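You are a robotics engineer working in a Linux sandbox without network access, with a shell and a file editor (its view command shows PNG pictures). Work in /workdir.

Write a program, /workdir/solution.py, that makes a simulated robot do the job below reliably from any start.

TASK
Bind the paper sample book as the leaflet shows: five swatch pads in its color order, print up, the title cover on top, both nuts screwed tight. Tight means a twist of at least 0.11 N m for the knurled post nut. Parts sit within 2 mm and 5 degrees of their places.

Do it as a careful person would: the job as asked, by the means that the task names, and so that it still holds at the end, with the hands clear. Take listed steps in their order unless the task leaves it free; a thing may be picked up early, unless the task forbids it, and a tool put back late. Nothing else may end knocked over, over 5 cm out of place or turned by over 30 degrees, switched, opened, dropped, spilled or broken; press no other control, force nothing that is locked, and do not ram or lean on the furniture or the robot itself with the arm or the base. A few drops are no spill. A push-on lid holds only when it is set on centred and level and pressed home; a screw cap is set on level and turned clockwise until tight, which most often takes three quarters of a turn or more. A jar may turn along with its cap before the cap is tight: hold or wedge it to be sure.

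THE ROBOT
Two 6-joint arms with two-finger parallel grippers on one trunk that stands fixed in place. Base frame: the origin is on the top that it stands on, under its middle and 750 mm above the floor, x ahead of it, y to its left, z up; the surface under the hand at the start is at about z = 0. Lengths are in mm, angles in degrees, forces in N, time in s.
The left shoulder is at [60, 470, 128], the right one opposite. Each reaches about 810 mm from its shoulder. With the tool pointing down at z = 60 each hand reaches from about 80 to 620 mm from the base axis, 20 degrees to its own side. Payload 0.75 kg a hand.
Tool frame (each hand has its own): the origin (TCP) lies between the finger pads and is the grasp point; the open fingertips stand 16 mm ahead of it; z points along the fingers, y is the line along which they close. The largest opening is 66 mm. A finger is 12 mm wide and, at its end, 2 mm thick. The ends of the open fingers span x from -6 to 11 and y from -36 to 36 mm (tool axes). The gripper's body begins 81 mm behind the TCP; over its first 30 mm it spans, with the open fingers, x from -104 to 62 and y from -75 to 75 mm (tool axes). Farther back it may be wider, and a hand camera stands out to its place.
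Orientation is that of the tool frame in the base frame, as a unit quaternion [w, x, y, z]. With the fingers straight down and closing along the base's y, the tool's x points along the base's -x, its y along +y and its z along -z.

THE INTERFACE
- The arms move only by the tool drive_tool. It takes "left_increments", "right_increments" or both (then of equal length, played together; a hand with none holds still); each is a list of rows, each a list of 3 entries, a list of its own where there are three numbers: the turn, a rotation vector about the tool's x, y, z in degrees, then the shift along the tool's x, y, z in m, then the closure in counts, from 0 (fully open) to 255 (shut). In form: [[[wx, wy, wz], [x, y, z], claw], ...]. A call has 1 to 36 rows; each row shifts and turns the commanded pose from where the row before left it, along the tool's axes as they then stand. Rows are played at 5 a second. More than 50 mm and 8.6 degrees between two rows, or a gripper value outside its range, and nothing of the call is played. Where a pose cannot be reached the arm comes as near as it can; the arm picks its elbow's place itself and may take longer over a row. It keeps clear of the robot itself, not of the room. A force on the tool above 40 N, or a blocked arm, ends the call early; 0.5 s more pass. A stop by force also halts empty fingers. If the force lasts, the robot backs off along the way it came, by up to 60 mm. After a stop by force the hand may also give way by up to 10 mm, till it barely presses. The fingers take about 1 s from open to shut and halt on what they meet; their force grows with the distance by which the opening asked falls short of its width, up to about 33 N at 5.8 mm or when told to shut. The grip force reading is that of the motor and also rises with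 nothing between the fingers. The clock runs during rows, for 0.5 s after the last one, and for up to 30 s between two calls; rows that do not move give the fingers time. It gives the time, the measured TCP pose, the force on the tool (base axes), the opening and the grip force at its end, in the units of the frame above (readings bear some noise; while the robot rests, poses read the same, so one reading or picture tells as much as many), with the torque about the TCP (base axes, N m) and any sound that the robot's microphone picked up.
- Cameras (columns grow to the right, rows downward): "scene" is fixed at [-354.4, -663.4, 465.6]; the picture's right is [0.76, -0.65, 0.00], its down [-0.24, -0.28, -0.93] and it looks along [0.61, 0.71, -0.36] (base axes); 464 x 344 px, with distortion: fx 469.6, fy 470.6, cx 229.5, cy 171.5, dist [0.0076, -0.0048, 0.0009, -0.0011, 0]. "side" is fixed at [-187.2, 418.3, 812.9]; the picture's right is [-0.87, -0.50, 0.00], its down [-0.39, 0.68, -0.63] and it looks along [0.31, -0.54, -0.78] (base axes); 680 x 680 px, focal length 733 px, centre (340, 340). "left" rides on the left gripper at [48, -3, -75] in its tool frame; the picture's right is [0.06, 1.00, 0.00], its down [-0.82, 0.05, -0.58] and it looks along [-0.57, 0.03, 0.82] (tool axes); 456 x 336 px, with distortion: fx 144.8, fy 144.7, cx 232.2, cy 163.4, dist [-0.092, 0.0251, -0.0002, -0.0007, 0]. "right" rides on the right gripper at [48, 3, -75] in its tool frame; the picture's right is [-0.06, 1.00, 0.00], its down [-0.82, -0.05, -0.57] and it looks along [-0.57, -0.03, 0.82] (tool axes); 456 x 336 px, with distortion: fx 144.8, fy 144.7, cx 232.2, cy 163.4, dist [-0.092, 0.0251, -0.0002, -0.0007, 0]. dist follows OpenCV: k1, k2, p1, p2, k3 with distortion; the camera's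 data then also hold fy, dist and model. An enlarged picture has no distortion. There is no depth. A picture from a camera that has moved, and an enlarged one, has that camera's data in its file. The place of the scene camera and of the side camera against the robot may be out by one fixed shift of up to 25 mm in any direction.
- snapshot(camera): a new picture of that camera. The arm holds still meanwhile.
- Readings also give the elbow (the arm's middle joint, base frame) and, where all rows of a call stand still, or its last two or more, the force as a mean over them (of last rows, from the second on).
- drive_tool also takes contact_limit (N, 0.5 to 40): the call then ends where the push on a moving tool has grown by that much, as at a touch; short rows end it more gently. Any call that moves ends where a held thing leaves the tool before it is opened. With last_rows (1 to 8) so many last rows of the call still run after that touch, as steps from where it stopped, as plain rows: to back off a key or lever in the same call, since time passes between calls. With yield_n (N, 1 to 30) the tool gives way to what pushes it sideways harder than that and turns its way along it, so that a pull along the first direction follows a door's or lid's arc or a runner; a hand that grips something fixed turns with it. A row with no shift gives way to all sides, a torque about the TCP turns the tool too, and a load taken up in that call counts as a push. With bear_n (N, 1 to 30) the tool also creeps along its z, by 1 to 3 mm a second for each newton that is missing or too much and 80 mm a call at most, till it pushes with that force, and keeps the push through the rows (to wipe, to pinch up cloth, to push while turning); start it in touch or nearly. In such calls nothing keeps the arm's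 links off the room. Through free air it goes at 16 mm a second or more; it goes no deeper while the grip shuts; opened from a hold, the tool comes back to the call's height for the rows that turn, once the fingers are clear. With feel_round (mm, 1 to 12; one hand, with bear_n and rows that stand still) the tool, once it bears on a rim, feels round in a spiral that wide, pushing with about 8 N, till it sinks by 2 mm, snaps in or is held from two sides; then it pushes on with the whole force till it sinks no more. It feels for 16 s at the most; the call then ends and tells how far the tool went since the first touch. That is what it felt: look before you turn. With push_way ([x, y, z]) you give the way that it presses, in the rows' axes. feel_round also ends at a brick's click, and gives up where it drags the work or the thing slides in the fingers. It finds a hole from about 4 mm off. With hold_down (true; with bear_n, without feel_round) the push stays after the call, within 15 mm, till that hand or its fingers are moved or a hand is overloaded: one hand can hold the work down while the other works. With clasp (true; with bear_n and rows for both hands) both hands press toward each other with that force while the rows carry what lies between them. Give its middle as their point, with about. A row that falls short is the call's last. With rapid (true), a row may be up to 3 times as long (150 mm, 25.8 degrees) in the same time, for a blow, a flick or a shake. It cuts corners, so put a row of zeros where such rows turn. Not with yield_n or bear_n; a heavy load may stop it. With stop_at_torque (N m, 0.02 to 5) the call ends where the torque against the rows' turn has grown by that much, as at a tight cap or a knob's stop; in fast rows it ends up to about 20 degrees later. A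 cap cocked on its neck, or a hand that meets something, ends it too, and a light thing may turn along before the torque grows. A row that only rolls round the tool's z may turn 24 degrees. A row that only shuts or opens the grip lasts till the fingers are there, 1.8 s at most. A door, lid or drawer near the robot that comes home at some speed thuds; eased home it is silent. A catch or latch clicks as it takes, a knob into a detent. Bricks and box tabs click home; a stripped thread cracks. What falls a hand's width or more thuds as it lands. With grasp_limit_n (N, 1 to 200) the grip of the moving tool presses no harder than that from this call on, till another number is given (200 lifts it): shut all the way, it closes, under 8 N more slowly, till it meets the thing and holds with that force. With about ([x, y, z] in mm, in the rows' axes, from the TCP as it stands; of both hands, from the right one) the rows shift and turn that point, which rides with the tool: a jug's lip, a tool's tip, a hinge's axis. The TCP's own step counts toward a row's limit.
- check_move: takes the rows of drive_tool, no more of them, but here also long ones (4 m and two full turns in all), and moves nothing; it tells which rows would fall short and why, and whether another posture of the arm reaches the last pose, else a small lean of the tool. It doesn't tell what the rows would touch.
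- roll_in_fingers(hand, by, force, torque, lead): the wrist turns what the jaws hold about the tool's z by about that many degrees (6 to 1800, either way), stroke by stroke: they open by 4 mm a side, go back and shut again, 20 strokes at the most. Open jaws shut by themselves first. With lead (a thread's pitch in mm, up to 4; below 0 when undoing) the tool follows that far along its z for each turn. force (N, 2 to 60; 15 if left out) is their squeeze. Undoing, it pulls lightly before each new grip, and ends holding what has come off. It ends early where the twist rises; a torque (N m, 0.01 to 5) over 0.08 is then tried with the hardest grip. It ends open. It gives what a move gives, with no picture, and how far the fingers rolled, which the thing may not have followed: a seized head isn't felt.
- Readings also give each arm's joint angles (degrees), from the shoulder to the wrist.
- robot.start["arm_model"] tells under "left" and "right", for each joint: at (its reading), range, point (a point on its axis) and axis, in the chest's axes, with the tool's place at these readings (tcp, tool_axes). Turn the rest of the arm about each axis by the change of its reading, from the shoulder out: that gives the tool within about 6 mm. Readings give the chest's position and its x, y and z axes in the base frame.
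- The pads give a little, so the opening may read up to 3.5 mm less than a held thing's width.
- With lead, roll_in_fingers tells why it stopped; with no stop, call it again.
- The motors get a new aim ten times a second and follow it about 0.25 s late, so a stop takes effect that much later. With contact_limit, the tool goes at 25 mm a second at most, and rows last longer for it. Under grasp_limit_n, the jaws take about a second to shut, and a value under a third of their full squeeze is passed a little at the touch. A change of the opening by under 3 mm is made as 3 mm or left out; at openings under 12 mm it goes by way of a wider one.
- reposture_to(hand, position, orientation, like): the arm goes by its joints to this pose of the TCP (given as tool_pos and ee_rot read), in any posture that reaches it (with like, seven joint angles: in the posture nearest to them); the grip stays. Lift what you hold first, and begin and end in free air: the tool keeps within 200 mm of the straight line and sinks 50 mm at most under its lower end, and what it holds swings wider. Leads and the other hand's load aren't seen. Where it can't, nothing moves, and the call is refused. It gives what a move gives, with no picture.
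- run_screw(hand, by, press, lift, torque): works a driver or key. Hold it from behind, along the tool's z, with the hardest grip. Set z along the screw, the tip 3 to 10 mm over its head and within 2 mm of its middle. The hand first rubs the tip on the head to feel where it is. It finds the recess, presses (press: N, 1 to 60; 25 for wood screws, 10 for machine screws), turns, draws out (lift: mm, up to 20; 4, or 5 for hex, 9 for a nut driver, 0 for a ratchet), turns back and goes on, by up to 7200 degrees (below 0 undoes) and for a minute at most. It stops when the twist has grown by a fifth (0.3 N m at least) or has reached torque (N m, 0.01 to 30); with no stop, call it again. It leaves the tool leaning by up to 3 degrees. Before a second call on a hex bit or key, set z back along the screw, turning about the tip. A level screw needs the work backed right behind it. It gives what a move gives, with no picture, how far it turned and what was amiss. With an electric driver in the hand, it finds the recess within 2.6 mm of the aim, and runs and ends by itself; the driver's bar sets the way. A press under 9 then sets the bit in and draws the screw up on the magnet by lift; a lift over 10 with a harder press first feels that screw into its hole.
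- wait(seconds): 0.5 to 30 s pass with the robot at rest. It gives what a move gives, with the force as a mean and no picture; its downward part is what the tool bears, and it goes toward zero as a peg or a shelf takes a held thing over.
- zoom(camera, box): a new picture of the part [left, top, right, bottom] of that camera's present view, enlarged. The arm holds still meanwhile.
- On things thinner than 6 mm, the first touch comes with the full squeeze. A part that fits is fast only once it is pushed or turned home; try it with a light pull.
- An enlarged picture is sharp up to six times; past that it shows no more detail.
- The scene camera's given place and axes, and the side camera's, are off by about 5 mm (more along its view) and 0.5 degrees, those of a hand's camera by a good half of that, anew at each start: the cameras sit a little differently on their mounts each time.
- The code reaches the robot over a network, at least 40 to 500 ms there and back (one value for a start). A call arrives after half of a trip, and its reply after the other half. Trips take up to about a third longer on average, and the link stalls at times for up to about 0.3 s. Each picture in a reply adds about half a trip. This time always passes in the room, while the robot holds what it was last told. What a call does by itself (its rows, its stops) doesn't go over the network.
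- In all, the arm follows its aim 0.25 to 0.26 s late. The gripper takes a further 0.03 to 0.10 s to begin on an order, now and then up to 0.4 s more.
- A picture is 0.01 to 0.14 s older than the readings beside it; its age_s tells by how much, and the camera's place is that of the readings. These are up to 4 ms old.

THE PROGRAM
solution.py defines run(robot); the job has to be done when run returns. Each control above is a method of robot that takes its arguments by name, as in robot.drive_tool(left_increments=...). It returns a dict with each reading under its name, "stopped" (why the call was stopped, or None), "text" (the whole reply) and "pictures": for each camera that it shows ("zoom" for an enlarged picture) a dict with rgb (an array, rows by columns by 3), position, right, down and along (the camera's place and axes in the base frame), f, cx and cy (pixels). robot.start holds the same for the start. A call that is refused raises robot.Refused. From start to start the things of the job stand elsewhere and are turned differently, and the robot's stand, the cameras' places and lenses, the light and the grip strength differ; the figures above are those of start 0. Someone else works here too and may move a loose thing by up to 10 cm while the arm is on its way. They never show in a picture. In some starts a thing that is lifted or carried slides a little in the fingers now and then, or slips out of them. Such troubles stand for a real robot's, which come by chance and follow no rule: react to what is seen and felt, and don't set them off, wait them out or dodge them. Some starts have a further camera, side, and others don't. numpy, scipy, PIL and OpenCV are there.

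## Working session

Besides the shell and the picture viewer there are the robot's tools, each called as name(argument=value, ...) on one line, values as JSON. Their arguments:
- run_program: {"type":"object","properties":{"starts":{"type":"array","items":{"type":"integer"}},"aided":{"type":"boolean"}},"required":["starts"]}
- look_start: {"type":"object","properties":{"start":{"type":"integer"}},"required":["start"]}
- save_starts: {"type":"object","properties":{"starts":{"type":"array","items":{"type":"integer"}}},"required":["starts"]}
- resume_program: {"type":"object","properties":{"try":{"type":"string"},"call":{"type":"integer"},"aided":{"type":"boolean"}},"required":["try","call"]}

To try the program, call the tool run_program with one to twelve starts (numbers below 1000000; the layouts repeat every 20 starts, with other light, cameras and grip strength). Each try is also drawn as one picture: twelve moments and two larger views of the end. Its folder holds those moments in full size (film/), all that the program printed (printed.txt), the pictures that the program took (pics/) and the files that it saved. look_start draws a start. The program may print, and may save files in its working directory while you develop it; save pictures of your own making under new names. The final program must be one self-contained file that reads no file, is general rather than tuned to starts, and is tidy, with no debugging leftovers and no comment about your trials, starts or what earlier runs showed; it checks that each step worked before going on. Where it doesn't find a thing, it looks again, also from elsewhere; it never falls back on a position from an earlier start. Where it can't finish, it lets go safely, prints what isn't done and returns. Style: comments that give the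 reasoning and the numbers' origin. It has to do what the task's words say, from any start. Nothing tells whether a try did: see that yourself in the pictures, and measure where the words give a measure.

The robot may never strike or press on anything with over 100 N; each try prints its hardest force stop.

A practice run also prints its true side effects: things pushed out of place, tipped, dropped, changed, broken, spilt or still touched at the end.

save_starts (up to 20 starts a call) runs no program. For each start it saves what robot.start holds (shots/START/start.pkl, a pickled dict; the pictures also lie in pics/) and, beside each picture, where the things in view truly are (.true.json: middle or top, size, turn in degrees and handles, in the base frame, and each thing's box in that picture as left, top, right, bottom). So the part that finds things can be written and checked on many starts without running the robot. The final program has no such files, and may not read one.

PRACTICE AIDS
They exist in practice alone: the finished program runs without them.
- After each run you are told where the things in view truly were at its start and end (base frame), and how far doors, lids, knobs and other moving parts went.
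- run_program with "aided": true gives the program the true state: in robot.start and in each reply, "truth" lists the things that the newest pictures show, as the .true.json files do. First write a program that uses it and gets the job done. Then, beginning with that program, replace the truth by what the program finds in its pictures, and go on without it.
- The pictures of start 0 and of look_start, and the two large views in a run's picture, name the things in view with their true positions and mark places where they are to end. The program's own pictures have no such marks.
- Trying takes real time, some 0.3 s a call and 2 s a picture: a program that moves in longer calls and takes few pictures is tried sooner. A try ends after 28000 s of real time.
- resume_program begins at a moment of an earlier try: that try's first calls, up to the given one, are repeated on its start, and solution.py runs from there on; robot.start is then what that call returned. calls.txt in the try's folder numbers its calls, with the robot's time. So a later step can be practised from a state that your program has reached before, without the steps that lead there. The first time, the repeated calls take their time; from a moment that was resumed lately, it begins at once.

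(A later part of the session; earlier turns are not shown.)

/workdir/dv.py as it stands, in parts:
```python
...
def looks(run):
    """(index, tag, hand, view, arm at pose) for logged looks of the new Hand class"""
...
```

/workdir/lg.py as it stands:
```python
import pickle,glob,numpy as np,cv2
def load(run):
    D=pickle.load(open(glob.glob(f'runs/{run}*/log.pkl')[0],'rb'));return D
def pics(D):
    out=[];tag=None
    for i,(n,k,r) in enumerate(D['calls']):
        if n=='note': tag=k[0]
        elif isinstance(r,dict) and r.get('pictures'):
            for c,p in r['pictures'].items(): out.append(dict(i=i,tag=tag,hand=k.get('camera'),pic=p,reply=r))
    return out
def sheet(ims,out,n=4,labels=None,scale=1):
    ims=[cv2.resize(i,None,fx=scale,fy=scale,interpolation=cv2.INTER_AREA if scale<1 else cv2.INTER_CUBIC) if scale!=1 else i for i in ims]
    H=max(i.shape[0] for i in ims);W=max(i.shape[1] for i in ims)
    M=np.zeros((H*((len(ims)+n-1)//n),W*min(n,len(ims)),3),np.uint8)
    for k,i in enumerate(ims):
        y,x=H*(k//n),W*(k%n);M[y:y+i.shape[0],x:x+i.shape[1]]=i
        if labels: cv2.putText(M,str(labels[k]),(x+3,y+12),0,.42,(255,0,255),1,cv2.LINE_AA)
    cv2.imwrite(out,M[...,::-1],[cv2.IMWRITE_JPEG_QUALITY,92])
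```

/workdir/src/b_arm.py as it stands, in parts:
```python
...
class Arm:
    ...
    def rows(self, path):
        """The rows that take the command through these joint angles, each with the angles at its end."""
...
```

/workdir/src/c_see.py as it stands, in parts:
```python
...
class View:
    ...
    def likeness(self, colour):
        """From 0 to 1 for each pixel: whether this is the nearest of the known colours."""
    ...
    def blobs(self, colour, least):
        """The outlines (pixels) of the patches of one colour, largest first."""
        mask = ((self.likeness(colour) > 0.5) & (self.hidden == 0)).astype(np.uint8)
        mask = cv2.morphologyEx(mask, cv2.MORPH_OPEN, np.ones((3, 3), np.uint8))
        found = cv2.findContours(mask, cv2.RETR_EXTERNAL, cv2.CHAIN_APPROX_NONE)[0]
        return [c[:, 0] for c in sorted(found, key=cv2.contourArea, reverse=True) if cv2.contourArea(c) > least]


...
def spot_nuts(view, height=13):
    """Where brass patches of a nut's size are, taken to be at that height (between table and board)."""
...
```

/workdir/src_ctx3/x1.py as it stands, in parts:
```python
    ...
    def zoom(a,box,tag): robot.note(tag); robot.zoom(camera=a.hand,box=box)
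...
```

View /workdir/runs/021_start6/film.png

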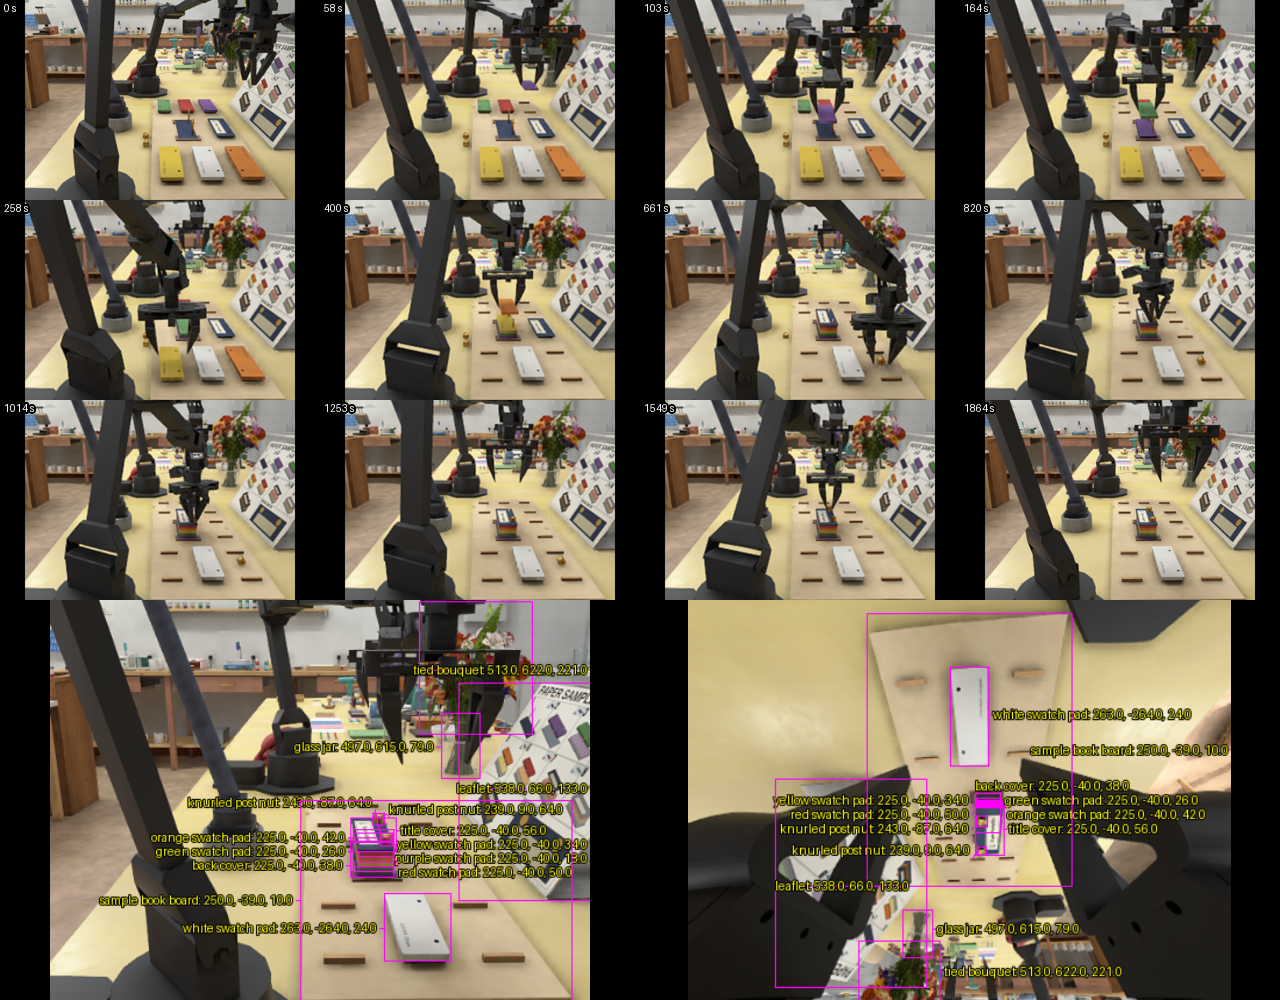

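```bash
cd /workdir && cat t1.py && sed -n 1,60p dv.py && awk '/ post \[/{p=1} p' runs/021_start6/trace.txt | grep -v hover | cut -c1-170 | sed -n '150,230p' | grep -v track
```

```text
from dv import *
import sys
D=load(sys.argv[1])
P=pics(D)
if len(sys.argv)>2: P=[p for p in P if eval(sys.argv[2],dict(i=p['i'],t=p['tag'],h=p['hand']))]
sheet([p['pic']['rgb'] for p in P],'v/t1.jpg',4 if len(P)<=16 else 6,[p['hand'][0]+' '+str(p['tag'])+' %d'%p['i'] for p in P],1 if len(P)<=16 else .66)
from lg import *
import os
np.set_printoptions(suppress=True,precision=2,linewidth=200)
for f in ('a_geom','b_arm','c_see'): exec(open(f'src/{f}.py').read())
def camera(p): return pose(p['position'],Rotation.from_matrix(np.array([p['right'],p['down'],p['along']]).T).as_matrix())
class FakeRobot:
    def __init__(s,start): s.start=start
def mount_of(st,h):
    w,x,y,z=st[h+'_ee_rot'];return inverse(pose(st[h+'_tool_pos'],Rotation.from_quat([x,y,z,w]).as_matrix()))@camera(st['pictures'][h])
def draw(view,outlines,T,im=None,s=2,col=(0,255,0)):
    if im is None:
        im=cv2.resize(view.rgb.astype(np.uint8),None,fx=s,fy=s,interpolation=cv2.INTER_CUBIC)
        m=cv2.resize(view.hidden,None,fx=s,fy=s,interpolation=cv2.INTER_NEAREST)>0;im[m]=im[m]//2+np.uint8([0,40,60])
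    for o in outlines:
        p,n=o.samples(view,T)
        for u in view.project(apply(T,p)):
            if abs(u).max()<3000: cv2.circle(im,tuple(np.round(((u+.5)*s-.5)*8).astype(int).tolist()),6,col,-1,cv2.LINE_AA,3)
    return im
STARTS=(101,105,107,110,111,112,116,117)
def looks(run):
    """(index, tag, hand, view, arm at pose) for logged looks of the new Hand class"""
    D=load(run);out=[];A={h:Arm(FakeRobot(D['start']),h) for h in('left','right')}
    for i,(n,k,r) in enumerate(D['calls']):
        if n=='zoom':
            note=D['calls'][i-1][1];a=A[k['camera']];tag,q,bend,mount,width=note[:5];a.bend=bend
            at=a.forward(q);v=View(r['pictures']['zoom'],at@mount)
            for f in fingers(width-3): v.hide(apply(at,f.corners+[1.5,0,1.5]))
            out.append(dict(i=i,tag=tag,hand=a.hand,v=v,at=at,q=q,bend=bend,mount=mount,width=width,pic=r['pictures']['zoom']))
    return {o['i']:o for o in out}
def crop(v,point,r=24,s=10,raw=None):
    u=np.round(v.project(point)).astype(int);im=cv2.copyMakeBorder((v.rgb if raw is None else raw).astype(np.uint8),200,200,200,200,0)
    im=cv2.resize(im[u[1]+200-r:u[1]+200+r,u[0]+200-r:u[0]+200+r],None,fx=s,fy=s,interpolation=cv2.INTER_CUBIC)
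    def put(outs,T,col=(0,255,0)):
        for o in outs:
            for w in v.project(apply(T,o.samples(v,T)[0])):
                cv2.circle(im,tuple(np.round((w-u+r+.5)*s-.5).astype(int).tolist()),2,col,-1,cv2.LINE_AA)
    return im,put
def P(*a): print(*[np.round(x,2) if isinstance(x,(np.ndarray,float,np.floating)) else x for x in a])
1044     heldnut [ 0.44 -0.14 12.87] 0.13 16.8
1047     tip 0.66 [1 1]
1060     heldnut [ 0.5  -0.17 12.58] 1.01 16.8
1060   on post 3.46 [-1.24  0.54 -3.46] [-3.1 -7.7  3.1]
1067   nut at [233.43  14.1   67.93] depth 3.55 in tool [ 2.56  0.84 13.84]
1073   roll 179.75 lag 0.62 M [0.29, 0.01, 0.0] [-2.6 -8.6  0.3] 15.6 33.2 None
1078   nut at [233.52  13.49  67.38] depth 4.1 in tool [2.66 0.98 9.61]
1082   roll 179.68 lag 0.64 M [0.16, 0.05, 0.01] [-1.4 -3.7 -0.1] 16.0 33.1 None
1087   nut at [233.04  12.77  67.09] depth 4.39 in tool [ 2.21  1.06 11.92]
1092   roll 179.81 lag 0.63 M [-0.05, 0.23, 0.03] [ 1.6  4.5 -0.1] 16.0 32.6 None
1097   nut at [233.78  13.36  66.63] depth 4.85 in tool [ 1.72 -0.06 10.17]
1106   roll 180.08 lag 0.22 M [0.09, 0.04, 0.05] [-0.3 -2.6 -0.4] 16.0 32.8 None
1111   nut at [232.96  12.85  66.16] depth 5.32 in tool [ 1.87  0.96 11.53]
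1117   roll 179.68 lag 0.29 M [-0.1, 0.13, 0.04] [2. 8. 1.] 15.6 33.1 None
1122   nut at [233.35  13.36  65.74] depth 5.74 in tool [ 1.5  -1.31 11.06]
1126   roll 179.72 lag 0.25 M [0.01, 0.01, 0.0] [-1.  -1.3 -0.4] 16.4 33.6 None
1131   nut at [233.23  13.71  65.41] depth 6.07 in tool [ 2.04 -0.2  12.89]
1136   roll 179.65 lag 0.05 M [0.09, 0.07, 0.05] [ 0.7  3.5 -0.2] 16.0 32.9 None
1141   nut at [232.18  12.73  64.99] depth 6.49 in tool [ 1.04  0.79 10.42]
1147   roll 179.51 lag -0.03 M [0.16, 0.02, 0.06] [-0.8 -1.9  0.6] 16.0 33.5 None
1152   nut at [232.36  12.98  64.52] depth 6.96 in tool [ 0.23 -0.28 10.89]
1155   roll 179.71 lag 0.05 M [-0.05, 0.18, 0.02] [-0.6  3.6 -0.5] 16.0 32.6 None
1160   nut at [231.98  12.84  64.29] depth 7.19 in tool [ 0.44 -0.42 11.32]
1163   roll 179.81 lag -0.38 M [-0.02, 0.11, 0.02] [-1.9 -3.1 -0.8] 16.0 33.0 None
1168   nut at [232.19  12.91  64.  ] depth 7.48 in tool [ 0.11 -0.18 12.31]
1171   roll 179.69 lag -0.17 M [-0.27, 0.22, 0.02] [2.4 6.2 2.2] 16.4 32.7 None
1176   nut at [233.76  13.24  63.37] depth 8.11 in tool [ 2.06 -0.47 12.03]
1180   roll 47.26 lag 0.0 M [-0.07, 0.02, -0.1] [-0.2 -0.2  0.5] 16.4 32.5 stopped in row 7 (right hand): the torque grew by the amount asked; the commanded pose is now t
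1185   nut at [233.3   13.4   63.01] depth 8.47 in tool [ 0.65 -0.48 11.99]
1190   slow 0.62 lag 1.08 M [-0.19, -0.01, 0.06] 16.4 []
1192   slow 1.58 lag 1.0 M [-0.23, 0.09, 0.14] 16.8 []
1194   slow 1.3 lag 1.21 M [-0.25, 0.04, 0.14] 16.8 []
1196   slow 1.3 lag 1.41 M [-0.19, 0.05, 0.16] 16.8 []
1198   slow 1.76 lag 1.14 M [-0.28, 0.06, 0.15] 16.8 []
1200   slow 1.33 lag 1.31 M [-0.26, 0.08, 0.21] 16.8 []
1202   slow 1.72 lag 1.09 M [-0.23, 0.08, 0.13] 16.8 []
1204   slow 1.06 lag 1.53 M [-0.25, 0.05, 0.17] 16.8 []
1206   slow 1.73 lag 1.31 M [-0.21, 0.06, 0.19] 16.8 []
1208   slow 1.3 lag 1.51 M [-0.28, 0.05, 0.16] 16.8 []
1210   slow 1.67 lag 1.34 M [-0.23, -0.02, 0.19] 16.8 []
1212   slow 1.63 lag 1.21 M [-0.19, 0.01, 0.26] 16.8 []
1214   slow 1.1 lag 1.61 M [-0.22, 0.02, 0.25] 16.8 []
1216   slow 1.61 lag 1.5 M [-0.02, -0.02, 0.21] 16.8 []
1221   nut at [233.44  14.51  63.31] depth 8.17 in tool [ 0.32  0.2  12.09]
1224   last 17.97 stopped in row 14 (right hand): the torque grew by the amount asked; the commanded pose is now the measured one
```

```bash
cd /workdir && python3 t1.py 021_start6 "i in range(478,483) or i in range(710,730)" && echo ok
```

```text
ok
```

View /workdir/v/t1.jpg

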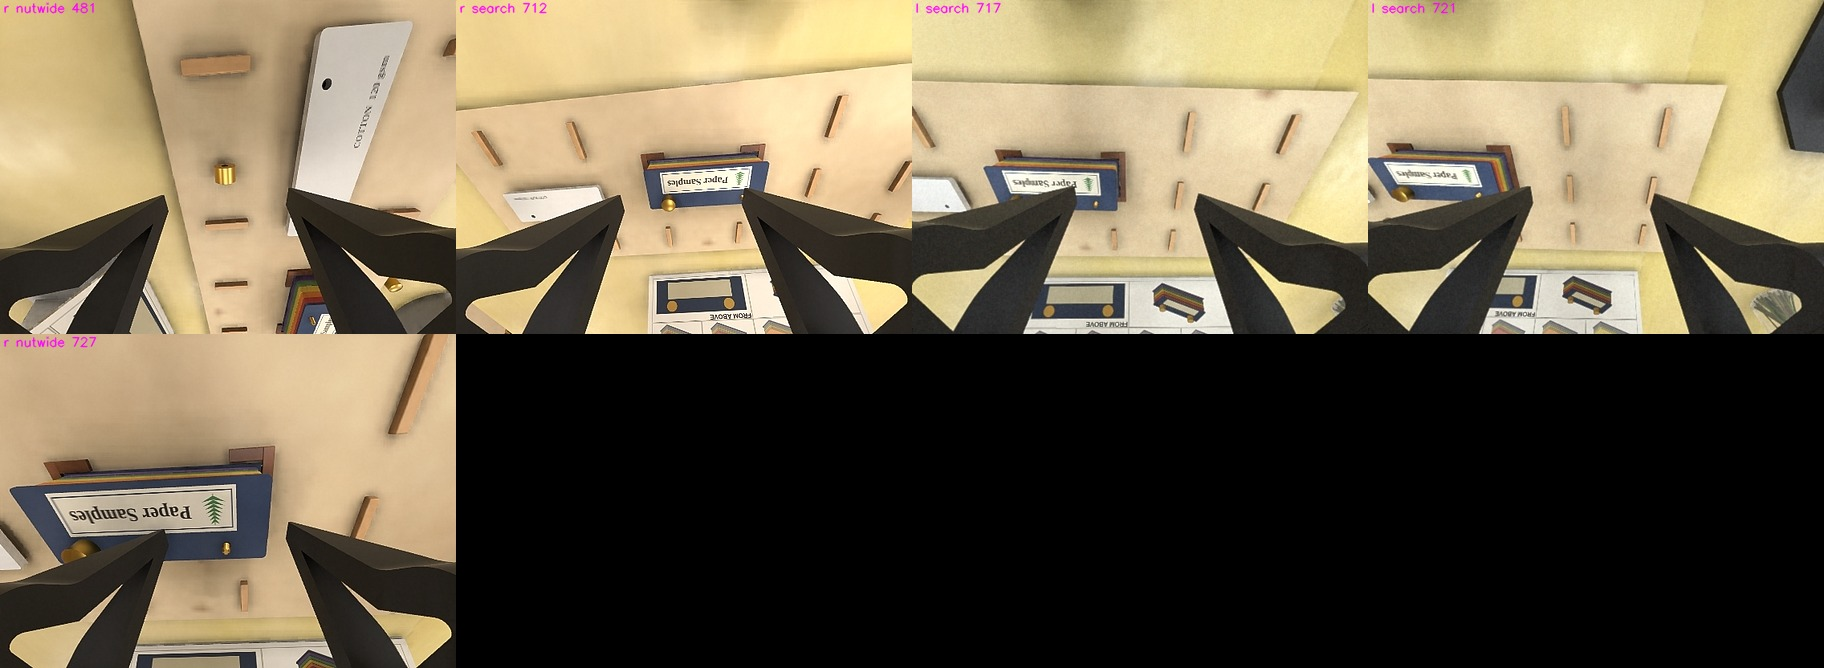

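```bash
cd /workdir && awk '/ post \[/{p=1} p' runs/021_start12/trace.txt | grep -v -e hover -e track -e "nut at" | cut -c1-130 | grep -v "roll 1[78]" | head -120
```

```text
 541 post [-48.  16.   0.] 671.5
 545   top 0.98
 549     tip 0.76 [-2 -1]
 558   spot [173.24  21.29  13.  ] 2
 560     nutfit 0.86
 560     bore 0.0 1.09
 560   nut [172.13  21.32  17.78] [-0.  0.  1.] left
 570     nutfit 0.84
 570   near [-0.57  1.04  0.19]
 574   grip 16.9 33.0
 579     heldnut [ 1.39  0.27 15.87] 0.87 16.9
 585     tip 0.78 [1 1]
 593     heldnut [ 1.34  0.36 15.86] 0.75 16.9
 593   on post 3.42 [-0.33 -0.42 -3.42] [ 0.6 -2.4 -2.2]
 605   roll -179.55 lag -0.88 M [0.07, 0.04, 0.06] [-0.2 -2.4 -2.2] 15.7 32.9 None
 617   roll -179.93 lag -0.32 M [-0.04, -0.15, -0.03] [-1.9  3.9 -0.6] 15.7 32.9 None
 628   roll -179.93 lag -0.26 M [0.19, -0.06, 0.05] [ 2.9 -4.9  0.3] 15.7 33.0 None
 636   roll -179.72 lag -0.5 M [0.27, 0.01, 0.03] [ 2.6 -5.1  0.1] 15.8 32.8 None
 644   roll -179.3 lag -0.59 M [0.24, -0.02, 0.04] [ 2.8 -3.8  0.1] 16.7 33.0 None
 653   roll -179.94 lag -0.21 M [0.06, -0.11, 0.05] [-0.4 -1.  -0.8] 16.7 32.4 None
 661   roll -179.43 lag -0.21 M [-0.08, -0.19, 0.02] [ 0.2  0.6 -0.2] 16.7 33.0 None
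 672   roll -179.73 lag 0.12 M [-0.17, -0.25, 0.02] [-0.6  1.5 -0.6] 16.7 33.1 None
 680   roll -179.77 lag 0.1 M [-0.13, -0.2, 0.02] [-1.2  2.8 -0.5] 16.7 32.9 None
 688   roll -179.61 lag 0.35 M [-0.11, -0.18, 0.01] [-1.4  1.8  0.1] 16.7 33.6 None
 696   roll -179.69 lag 0.25 M [0.27, 0.01, 0.02] [ 1.2 -1.2 -0.3] 16.7 33.6 None
 704   roll -71.35 lag 0.0 M [0.19, 0.11, -0.17] [ 0.2 -1.2  0.8] 16.7 32.7 stopped in row 10 (left hand): the torque grew by the 
 713   slow -0.87 lag -1.42 M [0.21, 0.09, 0.08] 16.9 []
 715   slow -1.49 lag -1.43 M [-0.19, -0.12, 0.12] 16.9 []
 717   slow -1.49 lag -1.44 M [-0.14, -0.18, 0.1] 16.9 []
 719   slow -1.57 lag -1.37 M [0.2, 0.08, 0.15] 16.9 []
 721   slow -1.46 lag -1.41 M [-0.13, -0.15, 0.15] 16.9 []
 723   slow -1.6 lag -1.31 M [0.21, 0.1, 0.14] 16.9 []
 725   slow -1.43 lag -1.38 M [-0.1, -0.14, 0.1] 16.9 []
 727   slow -1.91 lag -0.97 M [-0.14, -0.16, 0.12] 16.9 []
 729   slow -1.45 lag -1.02 M [-0.17, -0.15, 0.1] 16.9 []
 731   slow -1.79 lag -0.73 M [-0.11, -0.17, 0.01] 16.8 []
 733   slow -1.03 lag -1.2 M [0.22, 0.14, 0.1] 16.7 []
 735   slow -1.5 lag -1.2 M [0.25, 0.1, 0.06] 16.8 []
 737   slow -1.44 lag -1.26 M [0.22, 0.11, 0.13] 16.7 []
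 739   slow -1.5 lag -1.26 M [0.24, 0.05, 0.09] 16.7 []
 757   last -27.35 stopped in row 21 (left hand): the torque grew by the amount asked; the commanded pose is now the measured one
 763 post [48. 16.  0.] 1022.7
 768   top 0.84
 772     tip 0.72 [ 2 -4]
 782   spot [154.07 -43.2   13.  ] 2
 784     nutfit 0.87
 791   spot [156.32 -43.04   6.  ] 2
 793     nutfit 0.96
 793     bore 0.0 0.99
 793   nut [157.17 -42.62   5.61] [-1.   -0.06  0.04] right
 804     nutfit 0.99
 804   near [ 0.61 -0.09  0.47]
 808   grip 15.8 33.3
 812     touch 10 9.6 [-2.9 -5.5  0.1]
 813     touch 6 5.7 [0.2 0.6 3.5]
 814     touch 2 1.9 [0.3 1.1 4.4]
 815     touch -2 -1.7 [1.1 1.3 5.4]
 816     touch -6 -2.3 [-1.8 -3.3 19.8]
 817     touch -10 -3.6 [-4.9 -5.2 20.2]
 825   spot [ 230.05 -219.21   20.  ] 2
 827     nutfit 0.74
 834   spot [ 230.01 -218.71   18.42] 2
 836     nutfit 1.0
 836     bore 1.0 0.26
 836   nut [ 229.5  -218.07   18.57] [-0.09  0.99  0.1 ] right
 846     nutfit 0.82
 846   near [ 0.23 -1.32  1.09]
 850   grip 16.4 33.0
 854     touch 10 13.49 [ 4.9  1.9 -4.2]
 855     touch 6 7.79 [0.2 1.3 3. ]
 856     touch 2 2.69 [ 1.5 -1.7  3.3]
 857     touch -2 0.09 [2.1 1.9 4.9]
 858     touch -6 -0.21 [-3.7 -2.3 14.4]
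 866   spot [ 231.34 -217.47   18.57] 2
 868     nutfit 0.72
 868     bore 0.0 1.28
 868   nut [ 230.89 -217.27   17.36] [-0.   -0.02  1.  ] right
 880     nutfit 0.73
 880   near [-1.1  -0.26 -0.19]
 885   grip 16.7 33.7
 890     heldnut [ 1.67 -0.26 12.85] 0.33 16.7
 895     tip 0.69 [-1  1]
 903     heldnut [ 1.8  -0.25 12.5 ] 0.88 16.2
 903   on post 3.31 [-0.14  0.09 -3.31] [ 0.9  2.7 10.5]
1033   roll 52.01 lag 0.0 M [-0.11, -0.01, -0.13] [0.6 1.5 0.9] 16.8 33.2 stopped in row 8 (right hand): the torque grew by the am
1042   slow 0.72 lag 1.63 M [-0.15, 0.06, 0.16] 16.7 []
1044   slow 1.82 lag 1.31 M [-0.13, 0.04, 0.16] 16.7 []
1046   slow 1.15 lag 1.66 M [0.0, -0.01, 0.18] 16.7 []
1048   slow 1.6 lag 1.56 M [0.02, -0.03, 0.19] 16.7 []
1050   slow 1.27 lag 1.78 M [0.04, -0.06, 0.16] 16.7 []
1052   slow 1.63 lag 1.65 M [-0.12, 0.0, 0.18] 16.7 []
1054   slow 1.63 lag 1.51 M [0.05, -0.08, 0.22] 16.7 []
1056   slow 1.31 lag 1.71 M [0.07, -0.08, 0.19] 16.7 []
1058   slow 1.61 lag 1.6 M [0.08, -0.07, 0.19] 16.7 []
1060   slow 1.51 lag 1.59 M [0.07, -0.1, 0.25] 16.7 []
1062   slow 1.72 lag 1.37 M [-0.1, 0.0, 0.16] 16.2 []
1064   slow 0.92 lag 1.95 M [-0.02, 0.01, 0.19] 16.2 []
1066   slow 1.66 lag 1.79 M [-0.07, 0.0, 0.21] 16.2 []
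1068   slow 1.33 lag 1.96 M [-0.03, 0.0, 0.26] 16.2 []
1077   last 17.0 stopped in row 14 (right hand): the torque grew by the amount asked; the commanded pose is now the measured one
```

```bash
cd /workdir && cat > t18.py <<'E'
from dv import *
import sys
for run in sys.argv[1:]:
    D=load(run); last=None
    C=D['calls']; q=None; turned=0; prevq={}
    for i,(n,k,r) in enumerate(C):
        if n=='drive_tool' and isinstance(r,dict):
            h='left' if 'left_increments' in k else 'right'
            q6=r[h+'_joint angles'][6]
            if k[h+'_increments'][0][2]==255 and h in prevq: turned+=abs(q6-prevq[h])
            prevq[h]=q6
        if n=='zoom' and C[i-1][1][0] in('open','end'):
            nuts=[t for t in r.get('truth',[]) if 'nut' in t['name']] if 'truth' in r else []
            nuts=[t for t in nuts if t['middle'][2]>55]
            print(run[4:],i,C[i-1][1][0],'fingers %.1f'%turned,[(np.round(t['middle'],2).tolist(),t.get('turn')) for t in nuts]); turned=0
E
python3 - <<'E'
import sys; sys.path.insert(0,'/workdir')
from lg import *
D=load('021_start6')
for i,(n,k,r) in enumerate(D['calls']):
    if n=='zoom' and i>550: print(r['truth'][0] if r.get('truth') else r.keys()); break
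E
```

```text
{'name': 'purple swatch pad', 'centre': [226.0, -41.0, 18.0], 'size': [146.0, 50.0, 8.0], 'yaw': -87.0, 'tilt': 0, 'foot_top_z': [14.0, 22.0]}
```

```bash
cd /workdir && sed -i "s/t\['middle'\]/t['centre']/g; s/t.get('turn')/t['yaw']/" t18.py && python3 t18.py 021_start6 021_start12 | cut -c1-150
```

```text
start6 550 open fingers 636.2 [([245.0, -87.0, 69.0], -49.0)]
start6 559 open fingers 179.6 [([245.0, -88.0, 68.0], 122.0)]
start6 567 open fingers 179.7 [([245.0, -87.0, 68.0], -63.0)]
start6 575 open fingers 179.7 [([245.0, -88.0, 67.0], 118.0)]
start6 583 open fingers 179.9 [([244.0, -88.0, 67.0], -63.0)]
start6 592 open fingers 180.1 [([243.0, -89.0, 67.0], 117.0)]
start6 600 open fingers 180.1 [([243.0, -89.0, 66.0], -63.0)]
start6 608 open fingers 179.5 [([244.0, -88.0, 66.0], 118.0)]
start6 619 open fingers 179.8 [([244.0, -88.0, 65.0], -62.0)]
start6 627 open fingers 179.7 [([244.0, -88.0, 65.0], 118.0)]
start6 636 open fingers 179.9 [([245.0, -88.0, 65.0], -62.0)]
start6 646 open fingers 179.6 [([244.0, -88.0, 64.0], 118.0)]
start6 655 open fingers 33.3 [([244.0, -88.0, 64.0], 84.0)]
start6 690 open fingers 20.4 [([243.0, -88.0, 64.0], 70.0)]
start6 698 end fingers 5.3 [([243.0, -88.0, 64.0], 70.0)]
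start6 1066 open fingers 276.6 [([239.0, 8.0, 69.0], 125.0), ([243.0, -87.0, 64.0], 70.0)]
start6 1077 open fingers 179.7 [([239.0, 8.0, 68.0], -61.0), ([243.0, -88.0, 64.0], 70.0)]
start6 1086 open fingers 179.8 [([238.0, 7.0, 68.0], 118.0), ([244.0, -88.0, 64.0], 70.0)]
start6 1096 open fingers 179.7 [([239.0, 8.0, 68.0], -62.0), ([244.0, -88.0, 64.0], 70.0)]
start6 1110 open fingers 180.1 [([238.0, 7.0, 67.0], 117.0), ([244.0, -88.0, 64.0], 70.0)]
start6 1121 open fingers 179.7 [([239.0, 8.0, 67.0], -64.0), ([243.0, -88.0, 64.0], 70.0)]
start6 1130 open fingers 179.7 [([238.0, 8.0, 66.0], 116.0), ([243.0, -88.0, 64.0], 70.0)]
start6 1140 open fingers 179.7 [([237.0, 7.0, 66.0], -63.0), ([243.0, -89.0, 64.0], 71.0)]
start6 1151 open fingers 179.5 [([238.0, 7.0, 66.0], 117.0), ([243.0, -89.0, 64.0], 71.0)]
start6 1159 open fingers 180.1 [([237.0, 7.0, 65.0], -63.0), ([243.0, -89.0, 64.0], 71.0)]
start6 1167 open fingers 180.4 [([237.0, 7.0, 65.0], 117.0), ([243.0, -89.0, 64.0], 71.0)]
start6 1175 open fingers 180.3 [([239.0, 7.0, 64.0], -63.0), ([243.0, -88.0, 64.0], 70.0)]
start6 1184 open fingers 47.5 [([238.0, 8.0, 64.0], -110.0), ([245.0, -88.0, 64.0], 71.0)]
start6 1220 open fingers 19.5 [([239.0, 9.0, 64.0], -122.0), ([243.0, -87.0, 64.0], 70.0)]
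start6 1227 end fingers 18.5 [([239.0, 9.0, 64.0], -123.0), ([243.0, -87.0, 64.0], 70.0)]
start12 599 open fingers 634.3 [([290.0, 58.0, 69.0], 60.0)]
start12 609 open fingers 179.6 [([288.0, 58.0, 68.0], -112.0)]
start12 621 open fingers 180.0 [([288.0, 58.0, 68.0], 70.0)]
start12 632 open fingers 179.8 [([288.0, 58.0, 68.0], -109.0)]
start12 640 open fingers 180.2 [([288.0, 57.0, 67.0], 71.0)]
start12 648 open fingers 179.6 [([288.0, 58.0, 67.0], -109.0)]
start12 657 open fingers 179.9 [([288.0, 58.0, 66.0], 71.0)]
start12 665 open fingers 179.5 [([288.0, 58.0, 66.0], -108.0)]
start12 676 open fingers 179.7 [([288.0, 58.0, 66.0], 72.0)]
start12 684 open fingers 180.3 [([288.0, 58.0, 65.0], -107.0)]
start12 692 open fingers 179.8 [([288.0, 58.0, 65.0], 73.0)]
start12 700 open fingers 180.2 [([288.0, 58.0, 64.0], -107.0)]
start12 708 open fingers 71.4 [([288.0, 58.0, 64.0], -177.0)]
start12 743 open fingers 20.7 [([289.0, 58.0, 64.0], 180.0)]
start12 760 end fingers 27.5 [([289.0, 58.0, 64.0], 179.0)]
start12 909 open fingers 388.9 [([290.0, 58.0, 64.0], 179.0), ([295.0, -37.0, 69.0], -47.0)]
start12 923 open fingers 179.4 [([290.0, 58.0, 64.0], 179.0), ([295.0, -38.0, 68.0], 132.0)]
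start12 933 open fingers 179.7 [([290.0, 57.0, 64.0], 179.0), ([295.0, -39.0, 68.0], -48.0)]
start12 942 open fingers 179.8 [([290.0, 58.0, 64.0], 179.0), ([295.0, -38.0, 68.0], 132.0)]
start12 951 open fingers 179.4 [([290.0, 58.0, 64.0], 179.0), ([295.0, -38.0, 67.0], -49.0)]
start12 962 open fingers 179.5 [([290.0, 58.0, 64.0], 179.0), ([295.0, -37.0, 67.0], 131.0)]
start12 970 open fingers 180.7 [([289.0, 58.0, 64.0], 179.0), ([294.0, -38.0, 66.0], -51.0)]
start12 979 open fingers 179.5 [([290.0, 58.0, 64.0], 179.0), ([295.0, -37.0, 66.0], 130.0)]
start12 991 open fingers 179.7 [([290.0, 58.0, 64.0], 179.0), ([295.0, -37.0, 66.0], -52.0)]
start12 1007 open fingers 179.8 [([290.0, 57.0, 64.0], 179.0), ([295.0, -38.0, 65.0], 126.0)]
start12 1018 open fingers 179.3 [([290.0, 57.0, 64.0], 179.0), ([295.0, -39.0, 65.0], -55.0)]
start12 1029 open fingers 179.6 [([289.0, 56.0, 64.0], 179.0), ([295.0, -39.0, 64.0], 125.0)]
start12 1037 open fingers 52.2 [([289.0, 57.0, 64.0], 180.0), ([295.0, -39.0, 64.0], 72.0)]
start12 1072 open fingers 20.3 [([289.0, 57.0, 64.0], 179.0), ([294.0, -39.0, 64.0], 61.0)]
start12 1080 end fingers 17.1 [([289.0, 58.0, 64.0], 179.0), ([294.0, -38.0, 64.0], 58.0)]
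```

```bash
cd /workdir && cat src/x8.py; sed -n 1,25p src/x7.py; python3 - <<'E'
import sys; sys.path.insert(0,'/workdir')
from lg import *
for run,ii in (('021_start6',(646,647,648,649,650,651)),('021_start12',(700,701,702,703,704))):
    D=load(run); n=0
    for i,(name,k,r) in enumerate(D['calls']):
        if name!='note': n+=1
        if i in ii: print(run,i,n,name,{a:(len(b) if isinstance(b,list) else b) for a,b in k.items()} if isinstance(k,dict) else k[0], r['clock'] if isinstance(r,dict) and 'clock' in r else '')
E
sed -n '520,530p' runs/021_start6/calls.txt | cut -c1-120; grep "nut at" runs/021_start12/trace.txt | head -15
```

```text
def run(robot):
    H={h:Hand(robot,h) for h in('left','right')}
    for a in H.values(): a.park()
    a=H['right'];a.travel(pointing_down((180,-130,150),183));shown=0
    for p in((89,-40),(85,-65),(70,-20),(100,0),(58,-100),(155,-41)):
        out=[]
        for yaw,tilt in((183,0),(183,15),(213,0),(153,0),(123,0),(93,0),(-87,0),(-57,0),(3,0)):
            res=''
            for z in(75,19):
                step=inverse(a.forward(a.aim,False))@pointing_down((*p,z),yaw,tilt)
                r=robot.check_move(right_increments=[[turn_of(step).tolist(),(step[:3,3]/1000).tolist(),108]])
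                import re
                m=re.search(r'short by ([\d.]+) mm and ([\d.]+)',r['text']);res+=' '+(m.group(1) if m else 'ok')
                if shown<1 or m and shown<3: P({k:v for k,v in r.items()});shown+=1
            out.append('%d/%d:%s'%(yaw,tilt,res))
        P(p,' | '.join(out))
    a.travel(pointing_down((150,-200,40),183))
    for c in('scene','left'): robot.zoom(camera=c,box=[130,60,330,210] if c=='scene' else [0,0,456,336])
    robot.note('leaf')
    a.park()
FORCE=25
def pick(hand,part,T,G):
    for k in range(5):
        hand.travel(raised(T@G,52))
        view=hand.look(tag='part')
        new,sure=find_part(view,part,T[2,3])
        if new is None: raise Trouble('lost')
        if sure: new=hand.levelled(Fit(view,part.body+part.holes,new,[3]*6,(4,2.5,2.5)).T)
        d=difference(new,T);T=new;P('  part',d,sure)
        if sure and np.linalg.norm(d[:2])<14 and abs(d[5])<10: break
    hand.sink(hand.hover(T@G,14,np.array([[48.,0,0],[-48,0,0]]),1.5))
    hand.grip(0,FORCE);held=inverse(hand.at)@T;P('  grip',difference(hand.at,T@G),hand.reply[hand.hand+'_grip_force'],hand.width)
    hand.move(raised(hand.at,hand.CLEAR-hand.at[2,3]),step=15)
    return held
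def nut(a,book,p,hole,force):
    T=book.pose_for(a);yaw=heading(T)-90
    # the post, in the posture for screwing
    R=(T@book.grasp(a))[:3,:3]
    a.travel(pose(apply(T,hole+[0,0,POST_HEIGHT+19+24]),R))
    top=book.parts[-1];fit=Fit(a.look(tag='top'),top.body,T@pose((0,0,book.height)),[5,5,4,2,2,3])
    ends=a.levelled(fit.T)@pose((0,0,POST_HEIGHT-book.height));tip=ends@pose(book.find_tip(a,ends,hole));bend=a.bend.copy()
    R=(ends@book.grasp(a))[:3,:3]
    P('  post',fit.share,tip[:3,3]-apply(T,hole+[0,0,POST_HEIGHT]),bend[3:5])
    for attempt in range(3):
        for k in range(5):
021_start6 646 500 zoom {'camera': 'right', 'box': 4} 
021_start6 647 501 drive_tool {'right_increments': 9} 974.1
021_start6 648 501 note hover 
021_start6 649 502 drive_tool {'right_increments': 3, 'grasp_limit_n': 200} 975.9
021_start6 650 503 drive_tool {'right_increments': 23, 'stop_at_torque': 0.12} 978.8
021_start6 651 504 drive_tool {'right_increments': 3} 980.3
021_start12 700 540 zoom {'camera': 'left', 'box': 4} 
021_start12 701 540 note hover 
021_start12 702 541 drive_tool {'left_increments': 3, 'grasp_limit_n': 200} 940.9
021_start12 703 542 drive_tool {'left_increments': 23, 'stop_at_torque': 0.12} 944.5
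021_start12 704 543 drive_tool {'left_increments': 3} 946.1
520 999.0 s wait
521 1000.0 s drive_tool
522 1001.2 s wait
523 1002.2 s drive_tool
524 1003.4 s wait
525 1004.3 s drive_tool
526 1005.6 s wait
527 1006.5 s drive_tool
528 1007.8 s wait
529 1008.7 s drive_tool
530 1010.0 s wait
 600   nut at [290.22  58.97  68.36] depth 3.7 in tool [ 1.54  0.93 18.15]
 610   nut at [288.37  59.91  68.2 ] depth 3.86 in tool [ 3.25 -0.94 10.3 ]
 622   nut at [288.2   59.93  67.83] depth 4.23 in tool [ 1.56 -0.12 10.07]
 633   nut at [288.23  59.39  67.69] depth 4.38 in tool [ 0.27 -0.24  9.71]
 641   nut at [288.08  58.69  67.3 ] depth 4.76 in tool [ 0.02 -0.54 10.2 ]
 649   nut at [288.27  60.02  66.45] depth 5.61 in tool [ 0.98  0.66 10.96]
 658   nut at [287.97  60.    66.39] depth 5.67 in tool [ 0.49 -0.71 12.11]
 666   nut at [288.27  59.92  66.15] depth 5.92 in tool [ 1.04 -0.03 12.76]
 677   nut at [288.12  59.81  65.56] depth 6.5 in tool [ 0.82 -0.28 12.44]
 685   nut at [288.19  60.11  65.44] depth 6.63 in tool [ 0.71  0.13 12.76]
 693   nut at [288.05  59.84  64.63] depth 7.43 in tool [ 1.47  0.47 13.25]
 701   nut at [287.95  59.79  64.15] depth 7.91 in tool [ 1.34 -0.18 14.05]
 709   nut at [288.3   59.54  64.11] depth 7.95 in tool [ 1.05 -0.38 14.19]
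 744   nut at [289.89  59.36  64.08] depth 7.98 in tool [-0.13  0.12 14.12]
 910   nut at [296.89 -38.65  66.93] depth 3.49 in tool [-0.23 -0.24 12.87]
```

```bash
cd /workdir && cp solution.py sol_full.py && cat > solution.py <<'E'
import numpy as np
def run(robot):
    out=[]
    H='left' if robot.start['left_gripper_width']<30 else 'right'
    def nut():
        r=robot.zoom(camera=H,box=[190,100,266,156])
        n=[t for t in r['truth'] if 'nut' in t['name'] and t['centre'][2]>55]
        return [(t['yaw'],t['centre'][:2]) for t in n]
    def roll(rows,**k):
        r=robot.drive_tool(**{H+'_increments':[[[0,0,a],[0,0,0],255] for a in rows]},**k)
        w=robot.wait(seconds=1.0)
        out.append('%s q6 %.1f Mz %.2f wait q6 %.1f Mz %.3f w %.1f %s %s %s'%(rows if len(rows)<3 else (len(rows),rows[0]),r[H+'_joint angles'][6],r[H+'_moment'][2],w[H+'_joint angles'][6],w[H+'_moment'][2],w[H+'_gripper_width'],nut(),r['stopped'] or '',[l for l in r['text'].split('\n') if 'sound' in l]))
        return r
    r=roll([0]); out.append(r['text'])
    for k in range(22): roll([4])
    roll([8]*3); roll([-2]); roll([-2]);roll([-2]);roll([-2]);roll([8]*3)
    open('trace.txt','w').write('\n'.join(out)+'\n')
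E
```

```text
(no output)
```

resume_program(try="021_start12", call=541, aided=true)

```text
start 12: the program ran to its end; ended at 1016 s after 87 calls; force stops 0; side effects: book nut is still touched; picture: runs/022_start12/film.png
truly, at the start (base frame, mm): purple swatch pad middle [372.0, 240.0, 24.0], turned -87.0 degrees; green swatch pad middle [202.0, 231.0, 24.0], turned -87.0 degrees; yellow swatch pad middle [228.0, -219.0, 24.0], turned -87.0 degrees; orange swatch pad middle [398.0, -209.0, 24.0], turned 93.0 degrees; red swatch pad middle [287.0, 236.0, 24.0], turned 93.0 degrees; title cover middle [385.0, 16.0, 21.0], turned -87.0 degrees; knurled post nut middle [171.0, 22.0, 19.0], turned -84.0 degrees; knurled post nut middle [155.0, -41.0, 9.0], turned 92.0 degrees; back cover middle [275.0, 10.0, 38.0], turned -87.0 degrees; sample book board middle [300.0, 11.0, 10.0], turned -87.0 degrees; white swatch pad middle [313.0, -214.0, 24.0], turned -87.0 degrees; leaflet middle [577.0, 38.0, 133.0], turned -83.0 degrees
truly, at the end (base frame, mm): purple swatch pad middle [274.0, 8.0, 20.0], turned -87.0 degrees; green swatch pad middle [274.0, 8.0, 28.0], turned -87.0 degrees; yellow swatch pad middle [273.0, 8.0, 36.0], turned -87.0 degrees; orange swatch pad middle [272.0, 8.0, 44.0], turned -87.0 degrees; red swatch pad middle [272.0, 8.0, 52.0], turned -87.0 degrees; title cover middle [271.0, 8.0, 58.0], turned -87.0 degrees; knurled post nut middle [284.0, 56.0, 67.0], turned 174.0 degrees; knurled post nut middle [155.0, -41.0, 9.0], turned 92.0 degrees; back cover middle [273.0, 7.0, 40.0], turned -87.0 degrees; sample book board middle [300.0, 10.0, 10.0], turned -87.0 degrees; white swatch pad middle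 [313.0, -215.0, 24.0], turned -87.0 degrees; leaflet middle [577.0, 38.0, 133.0], turned -83.0 degrees
```

```bash
cd /workdir && cut -c1-200 runs/022_start12/trace.txt
```

```text
[0] q6 15.6 Mz 0.02 wait q6 15.6 Mz 0.000 w 16.7 [(-107.0, [288.0, 58.0])]  []
clock: 941.7
left_tool_pos: [288.9, 58.9, 78.1]
left_ee_rot: [0.004, 0.386, 0.923, 0.0]
left_wrist_force: [2.7, -5.0, 1.6]
left_mean force: [2.5, -4.81, -0.13]
left_moment: [0.17, 0.06, 0.02]
left_gripper_width: 16.7
left_grip_force: 33.2
left_joint angles: [61.0, 25.9, 0.0, 82.4, -0.3, 71.4, 15.6]
left_elbow: [149.1, 308.8, 371.9]
right_tool_pos: [265.6, -274.7, 236.0]
right_ee_rot: [-0.004, 0.708, -0.707, 0.0]
right_wrist_force: [3.6, 4.1, 1.1]
right_mean force: [3.53, 3.55, 1.03]
right_moment: [0.08, -0.12, -0.02]
right_gripper_width: 65.9
right_grip_force: 0.1
right_joint angles: [43.5, -14.5, 0.0, 104.1, 0.0, 90.1, -46.6]
right_elbow: [47.1, -481.9, 433.1]
left joints allow a turn about the tool's z of: [190.0, -160.0]
chest position: [-0.0, 0.2, 128.0]
chest axes: [[1.0, 0.0, 0.0], [0.0, 1.0, 0.0], [0.0, 0.0, 1.0]]
[4] q6 12.3 Mz 0.07 wait q6 12.2 Mz 0.080 w 16.7 [(-110.0, [288.0, 58.0])]  []
[4] q6 8.2 Mz 0.04 wait q6 8.2 Mz 0.000 w 16.7 [(-114.0, [288.0, 58.0])]  []
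[4] q6 4.2 Mz 0.04 wait q6 4.1 Mz 0.060 w 16.7 [(-118.0, [288.0, 58.0])]  []
[4] q6 0.4 Mz 0.02 wait q6 0.0 Mz 0.050 w 16.7 [(-122.0, [288.0, 58.0])]  []
[4] q6 -4.1 Mz 0.06 wait q6 -4.2 Mz 0.040 w 16.7 [(-127.0, [288.0, 58.0])]  []
[4] q6 -7.7 Mz 0.06 wait q6 -8.1 Mz 0.040 w 16.7 [(-131.0, [288.0, 58.0])]  []
[4] q6 -11.9 Mz 0.05 wait q6 -12.0 Mz 0.060 w 16.7 [(-134.0, [288.0, 58.0])]  []
[4] q6 -15.6 Mz 0.12 wait q6 -15.9 Mz 0.050 w 16.7 [(-138.0, [288.0, 58.0])]  []
[4] q6 -19.9 Mz 0.11 wait q6 -20.1 Mz 0.060 w 16.7 [(-142.0, [288.0, 58.0])]  []
[4] q6 -23.8 Mz 0.11 wait q6 -24.0 Mz 0.050 w 16.7 [(-146.0, [288.0, 58.0])]  []
[4] q6 -27.7 Mz 0.04 wait q6 -27.8 Mz 0.050 w 16.7 [(-150.0, [288.0, 58.0])]  []
[4] q6 -31.6 Mz 0.09 wait q6 -31.9 Mz 0.080 w 16.7 [(-154.0, [288.0, 58.0])]  []
[4] q6 -35.7 Mz 0.11 wait q6 -35.9 Mz 0.090 w 16.7 [(-158.0, [288.0, 58.0])]  []
[4] q6 -39.6 Mz 0.13 wait q6 -39.8 Mz 0.060 w 16.7 [(-162.0, [288.0, 58.0])]  []
[4] q6 -43.6 Mz 0.11 wait q6 -43.9 Mz 0.120 w 16.7 [(-166.0, [288.0, 58.0])]  []
[4] q6 -47.6 Mz 0.16 wait q6 -47.9 Mz 0.110 w 16.7 [(-170.0, [288.0, 58.0])]  []
[4] q6 -51.4 Mz 0.18 wait q6 -51.8 Mz 0.110 w 16.7 [(-173.0, [288.0, 58.0])]  []
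[4] q6 -55.6 Mz 0.19 wait q6 -55.9 Mz 0.160 w 16.7 [(-176.0, [288.0, 58.0])]  []
[4] q6 -59.2 Mz 0.20 wait q6 -59.5 Mz 0.150 w 16.7 [(-179.0, [288.0, 58.0])]  []
[4] q6 -63.2 Mz 0.27 wait q6 -63.4 Mz 0.180 w 16.7 [(179.0, [288.0, 58.0])]  []
[4] q6 -66.8 Mz 0.22 wait q6 -67.3 Mz 0.220 w 16.7 [(177.0, [288.0, 58.0])]  []
[4] q6 -70.9 Mz 0.30 wait q6 -71.2 Mz 0.230 w 16.7 [(174.0, [289.0, 58.0])]  []
(3, 8) q6 -95.3 Mz 0.14 wait q6 -95.5 Mz 0.080 w 16.2 [(174.0, [287.0, 58.0])]  []
[-2] q6 -94.4 Mz 0.00 wait q6 -94.4 Mz 0.010 w 16.1 [(174.0, [287.0, 58.0])]  []
[-2] q6 -92.9 Mz -0.07 wait q6 -92.8 Mz -0.050 w 16.0 [(174.0, [287.0, 58.0])]  []
[-2] q6 -91.0 Mz -0.09 wait q6 -91.0 Mz -0.100 w 16.0 [(174.0, [287.0, 57.0])]  []
[-2] q6 -89.0 Mz -0.02 wait q6 -89.0 Mz -0.020 w 15.5 [(174.0, [287.0, 57.0])]  []
(3, 8) q6 -109.9 Mz -0.03 wait q6 -109.9 Mz 0.000 w 0.0 [(174.0, [284.0, 56.0])] stopped in row 3 (left hand): the held thing left the tool; the commanded pose is now the measured one []
```

```bash
cd /workdir && cat > t19.py <<'E'
from dv import *
ims=[];lab=[]
for run,ii in (('021_start6',(481,712,721,727,974,1016)),('021_start12',(557,781,824,865))):
    L=looks(run)
    for i in ii:
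        v=L[i]['v'];lk=v.likeness('brass')
        print(run,i,L[i]['tag'],[np.round(s) for s in spot_nuts(v,20)],[int(cv2.contourArea(b)) for b in v.blobs('brass',5)])
        ims+= [v.rgb.astype(np.uint8),np.dstack([lk*255,lk*255,v.likeness('navy')*255]).astype(np.uint8)];lab+=[str(i),'']
sheet(ims[:12],'v/t1.jpg',4,lab,1)
E
python3 t19.py
```

```text
021_start6 481 nutwide [] [274, 133, 47, 22]
021_start6 712 search [array([255., -87.,  20.]), array([531.,  30.,  20.]), array([ 534., -108.,   20.])] [90, 27, 26]
021_start6 721 search [array([ 262., -145.,   20.]), array([216.,  19.,  20.])] [143, 87, 19]
021_start6 727 nutwide [array([ 250., -123.,   20.])] [219, 31, 14]
021_start6 974 nutwide [array([ 342., -247.,   20.])] [288]
021_start6 1016 nutwide [array([ 341., -238.,   20.]), array([211.,   3.,  20.])] [300, 256, 126]
021_start12 557 nutwide [array([151., -36.,  20.]), array([171.,  21.,  20.])] [917, 482, 364]
021_start12 781 nutwide [array([152., -43.,  20.]), array([358.,  97.,  20.])] [803, 352, 169]
021_start12 824 nutwide [array([283., -44.,  20.]), array([ 230., -219.,   20.])] [290, 290]
021_start12 865 nutwide [array([284., -44.,  20.]), array([ 231., -218.,   20.])] [308, 303]
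```

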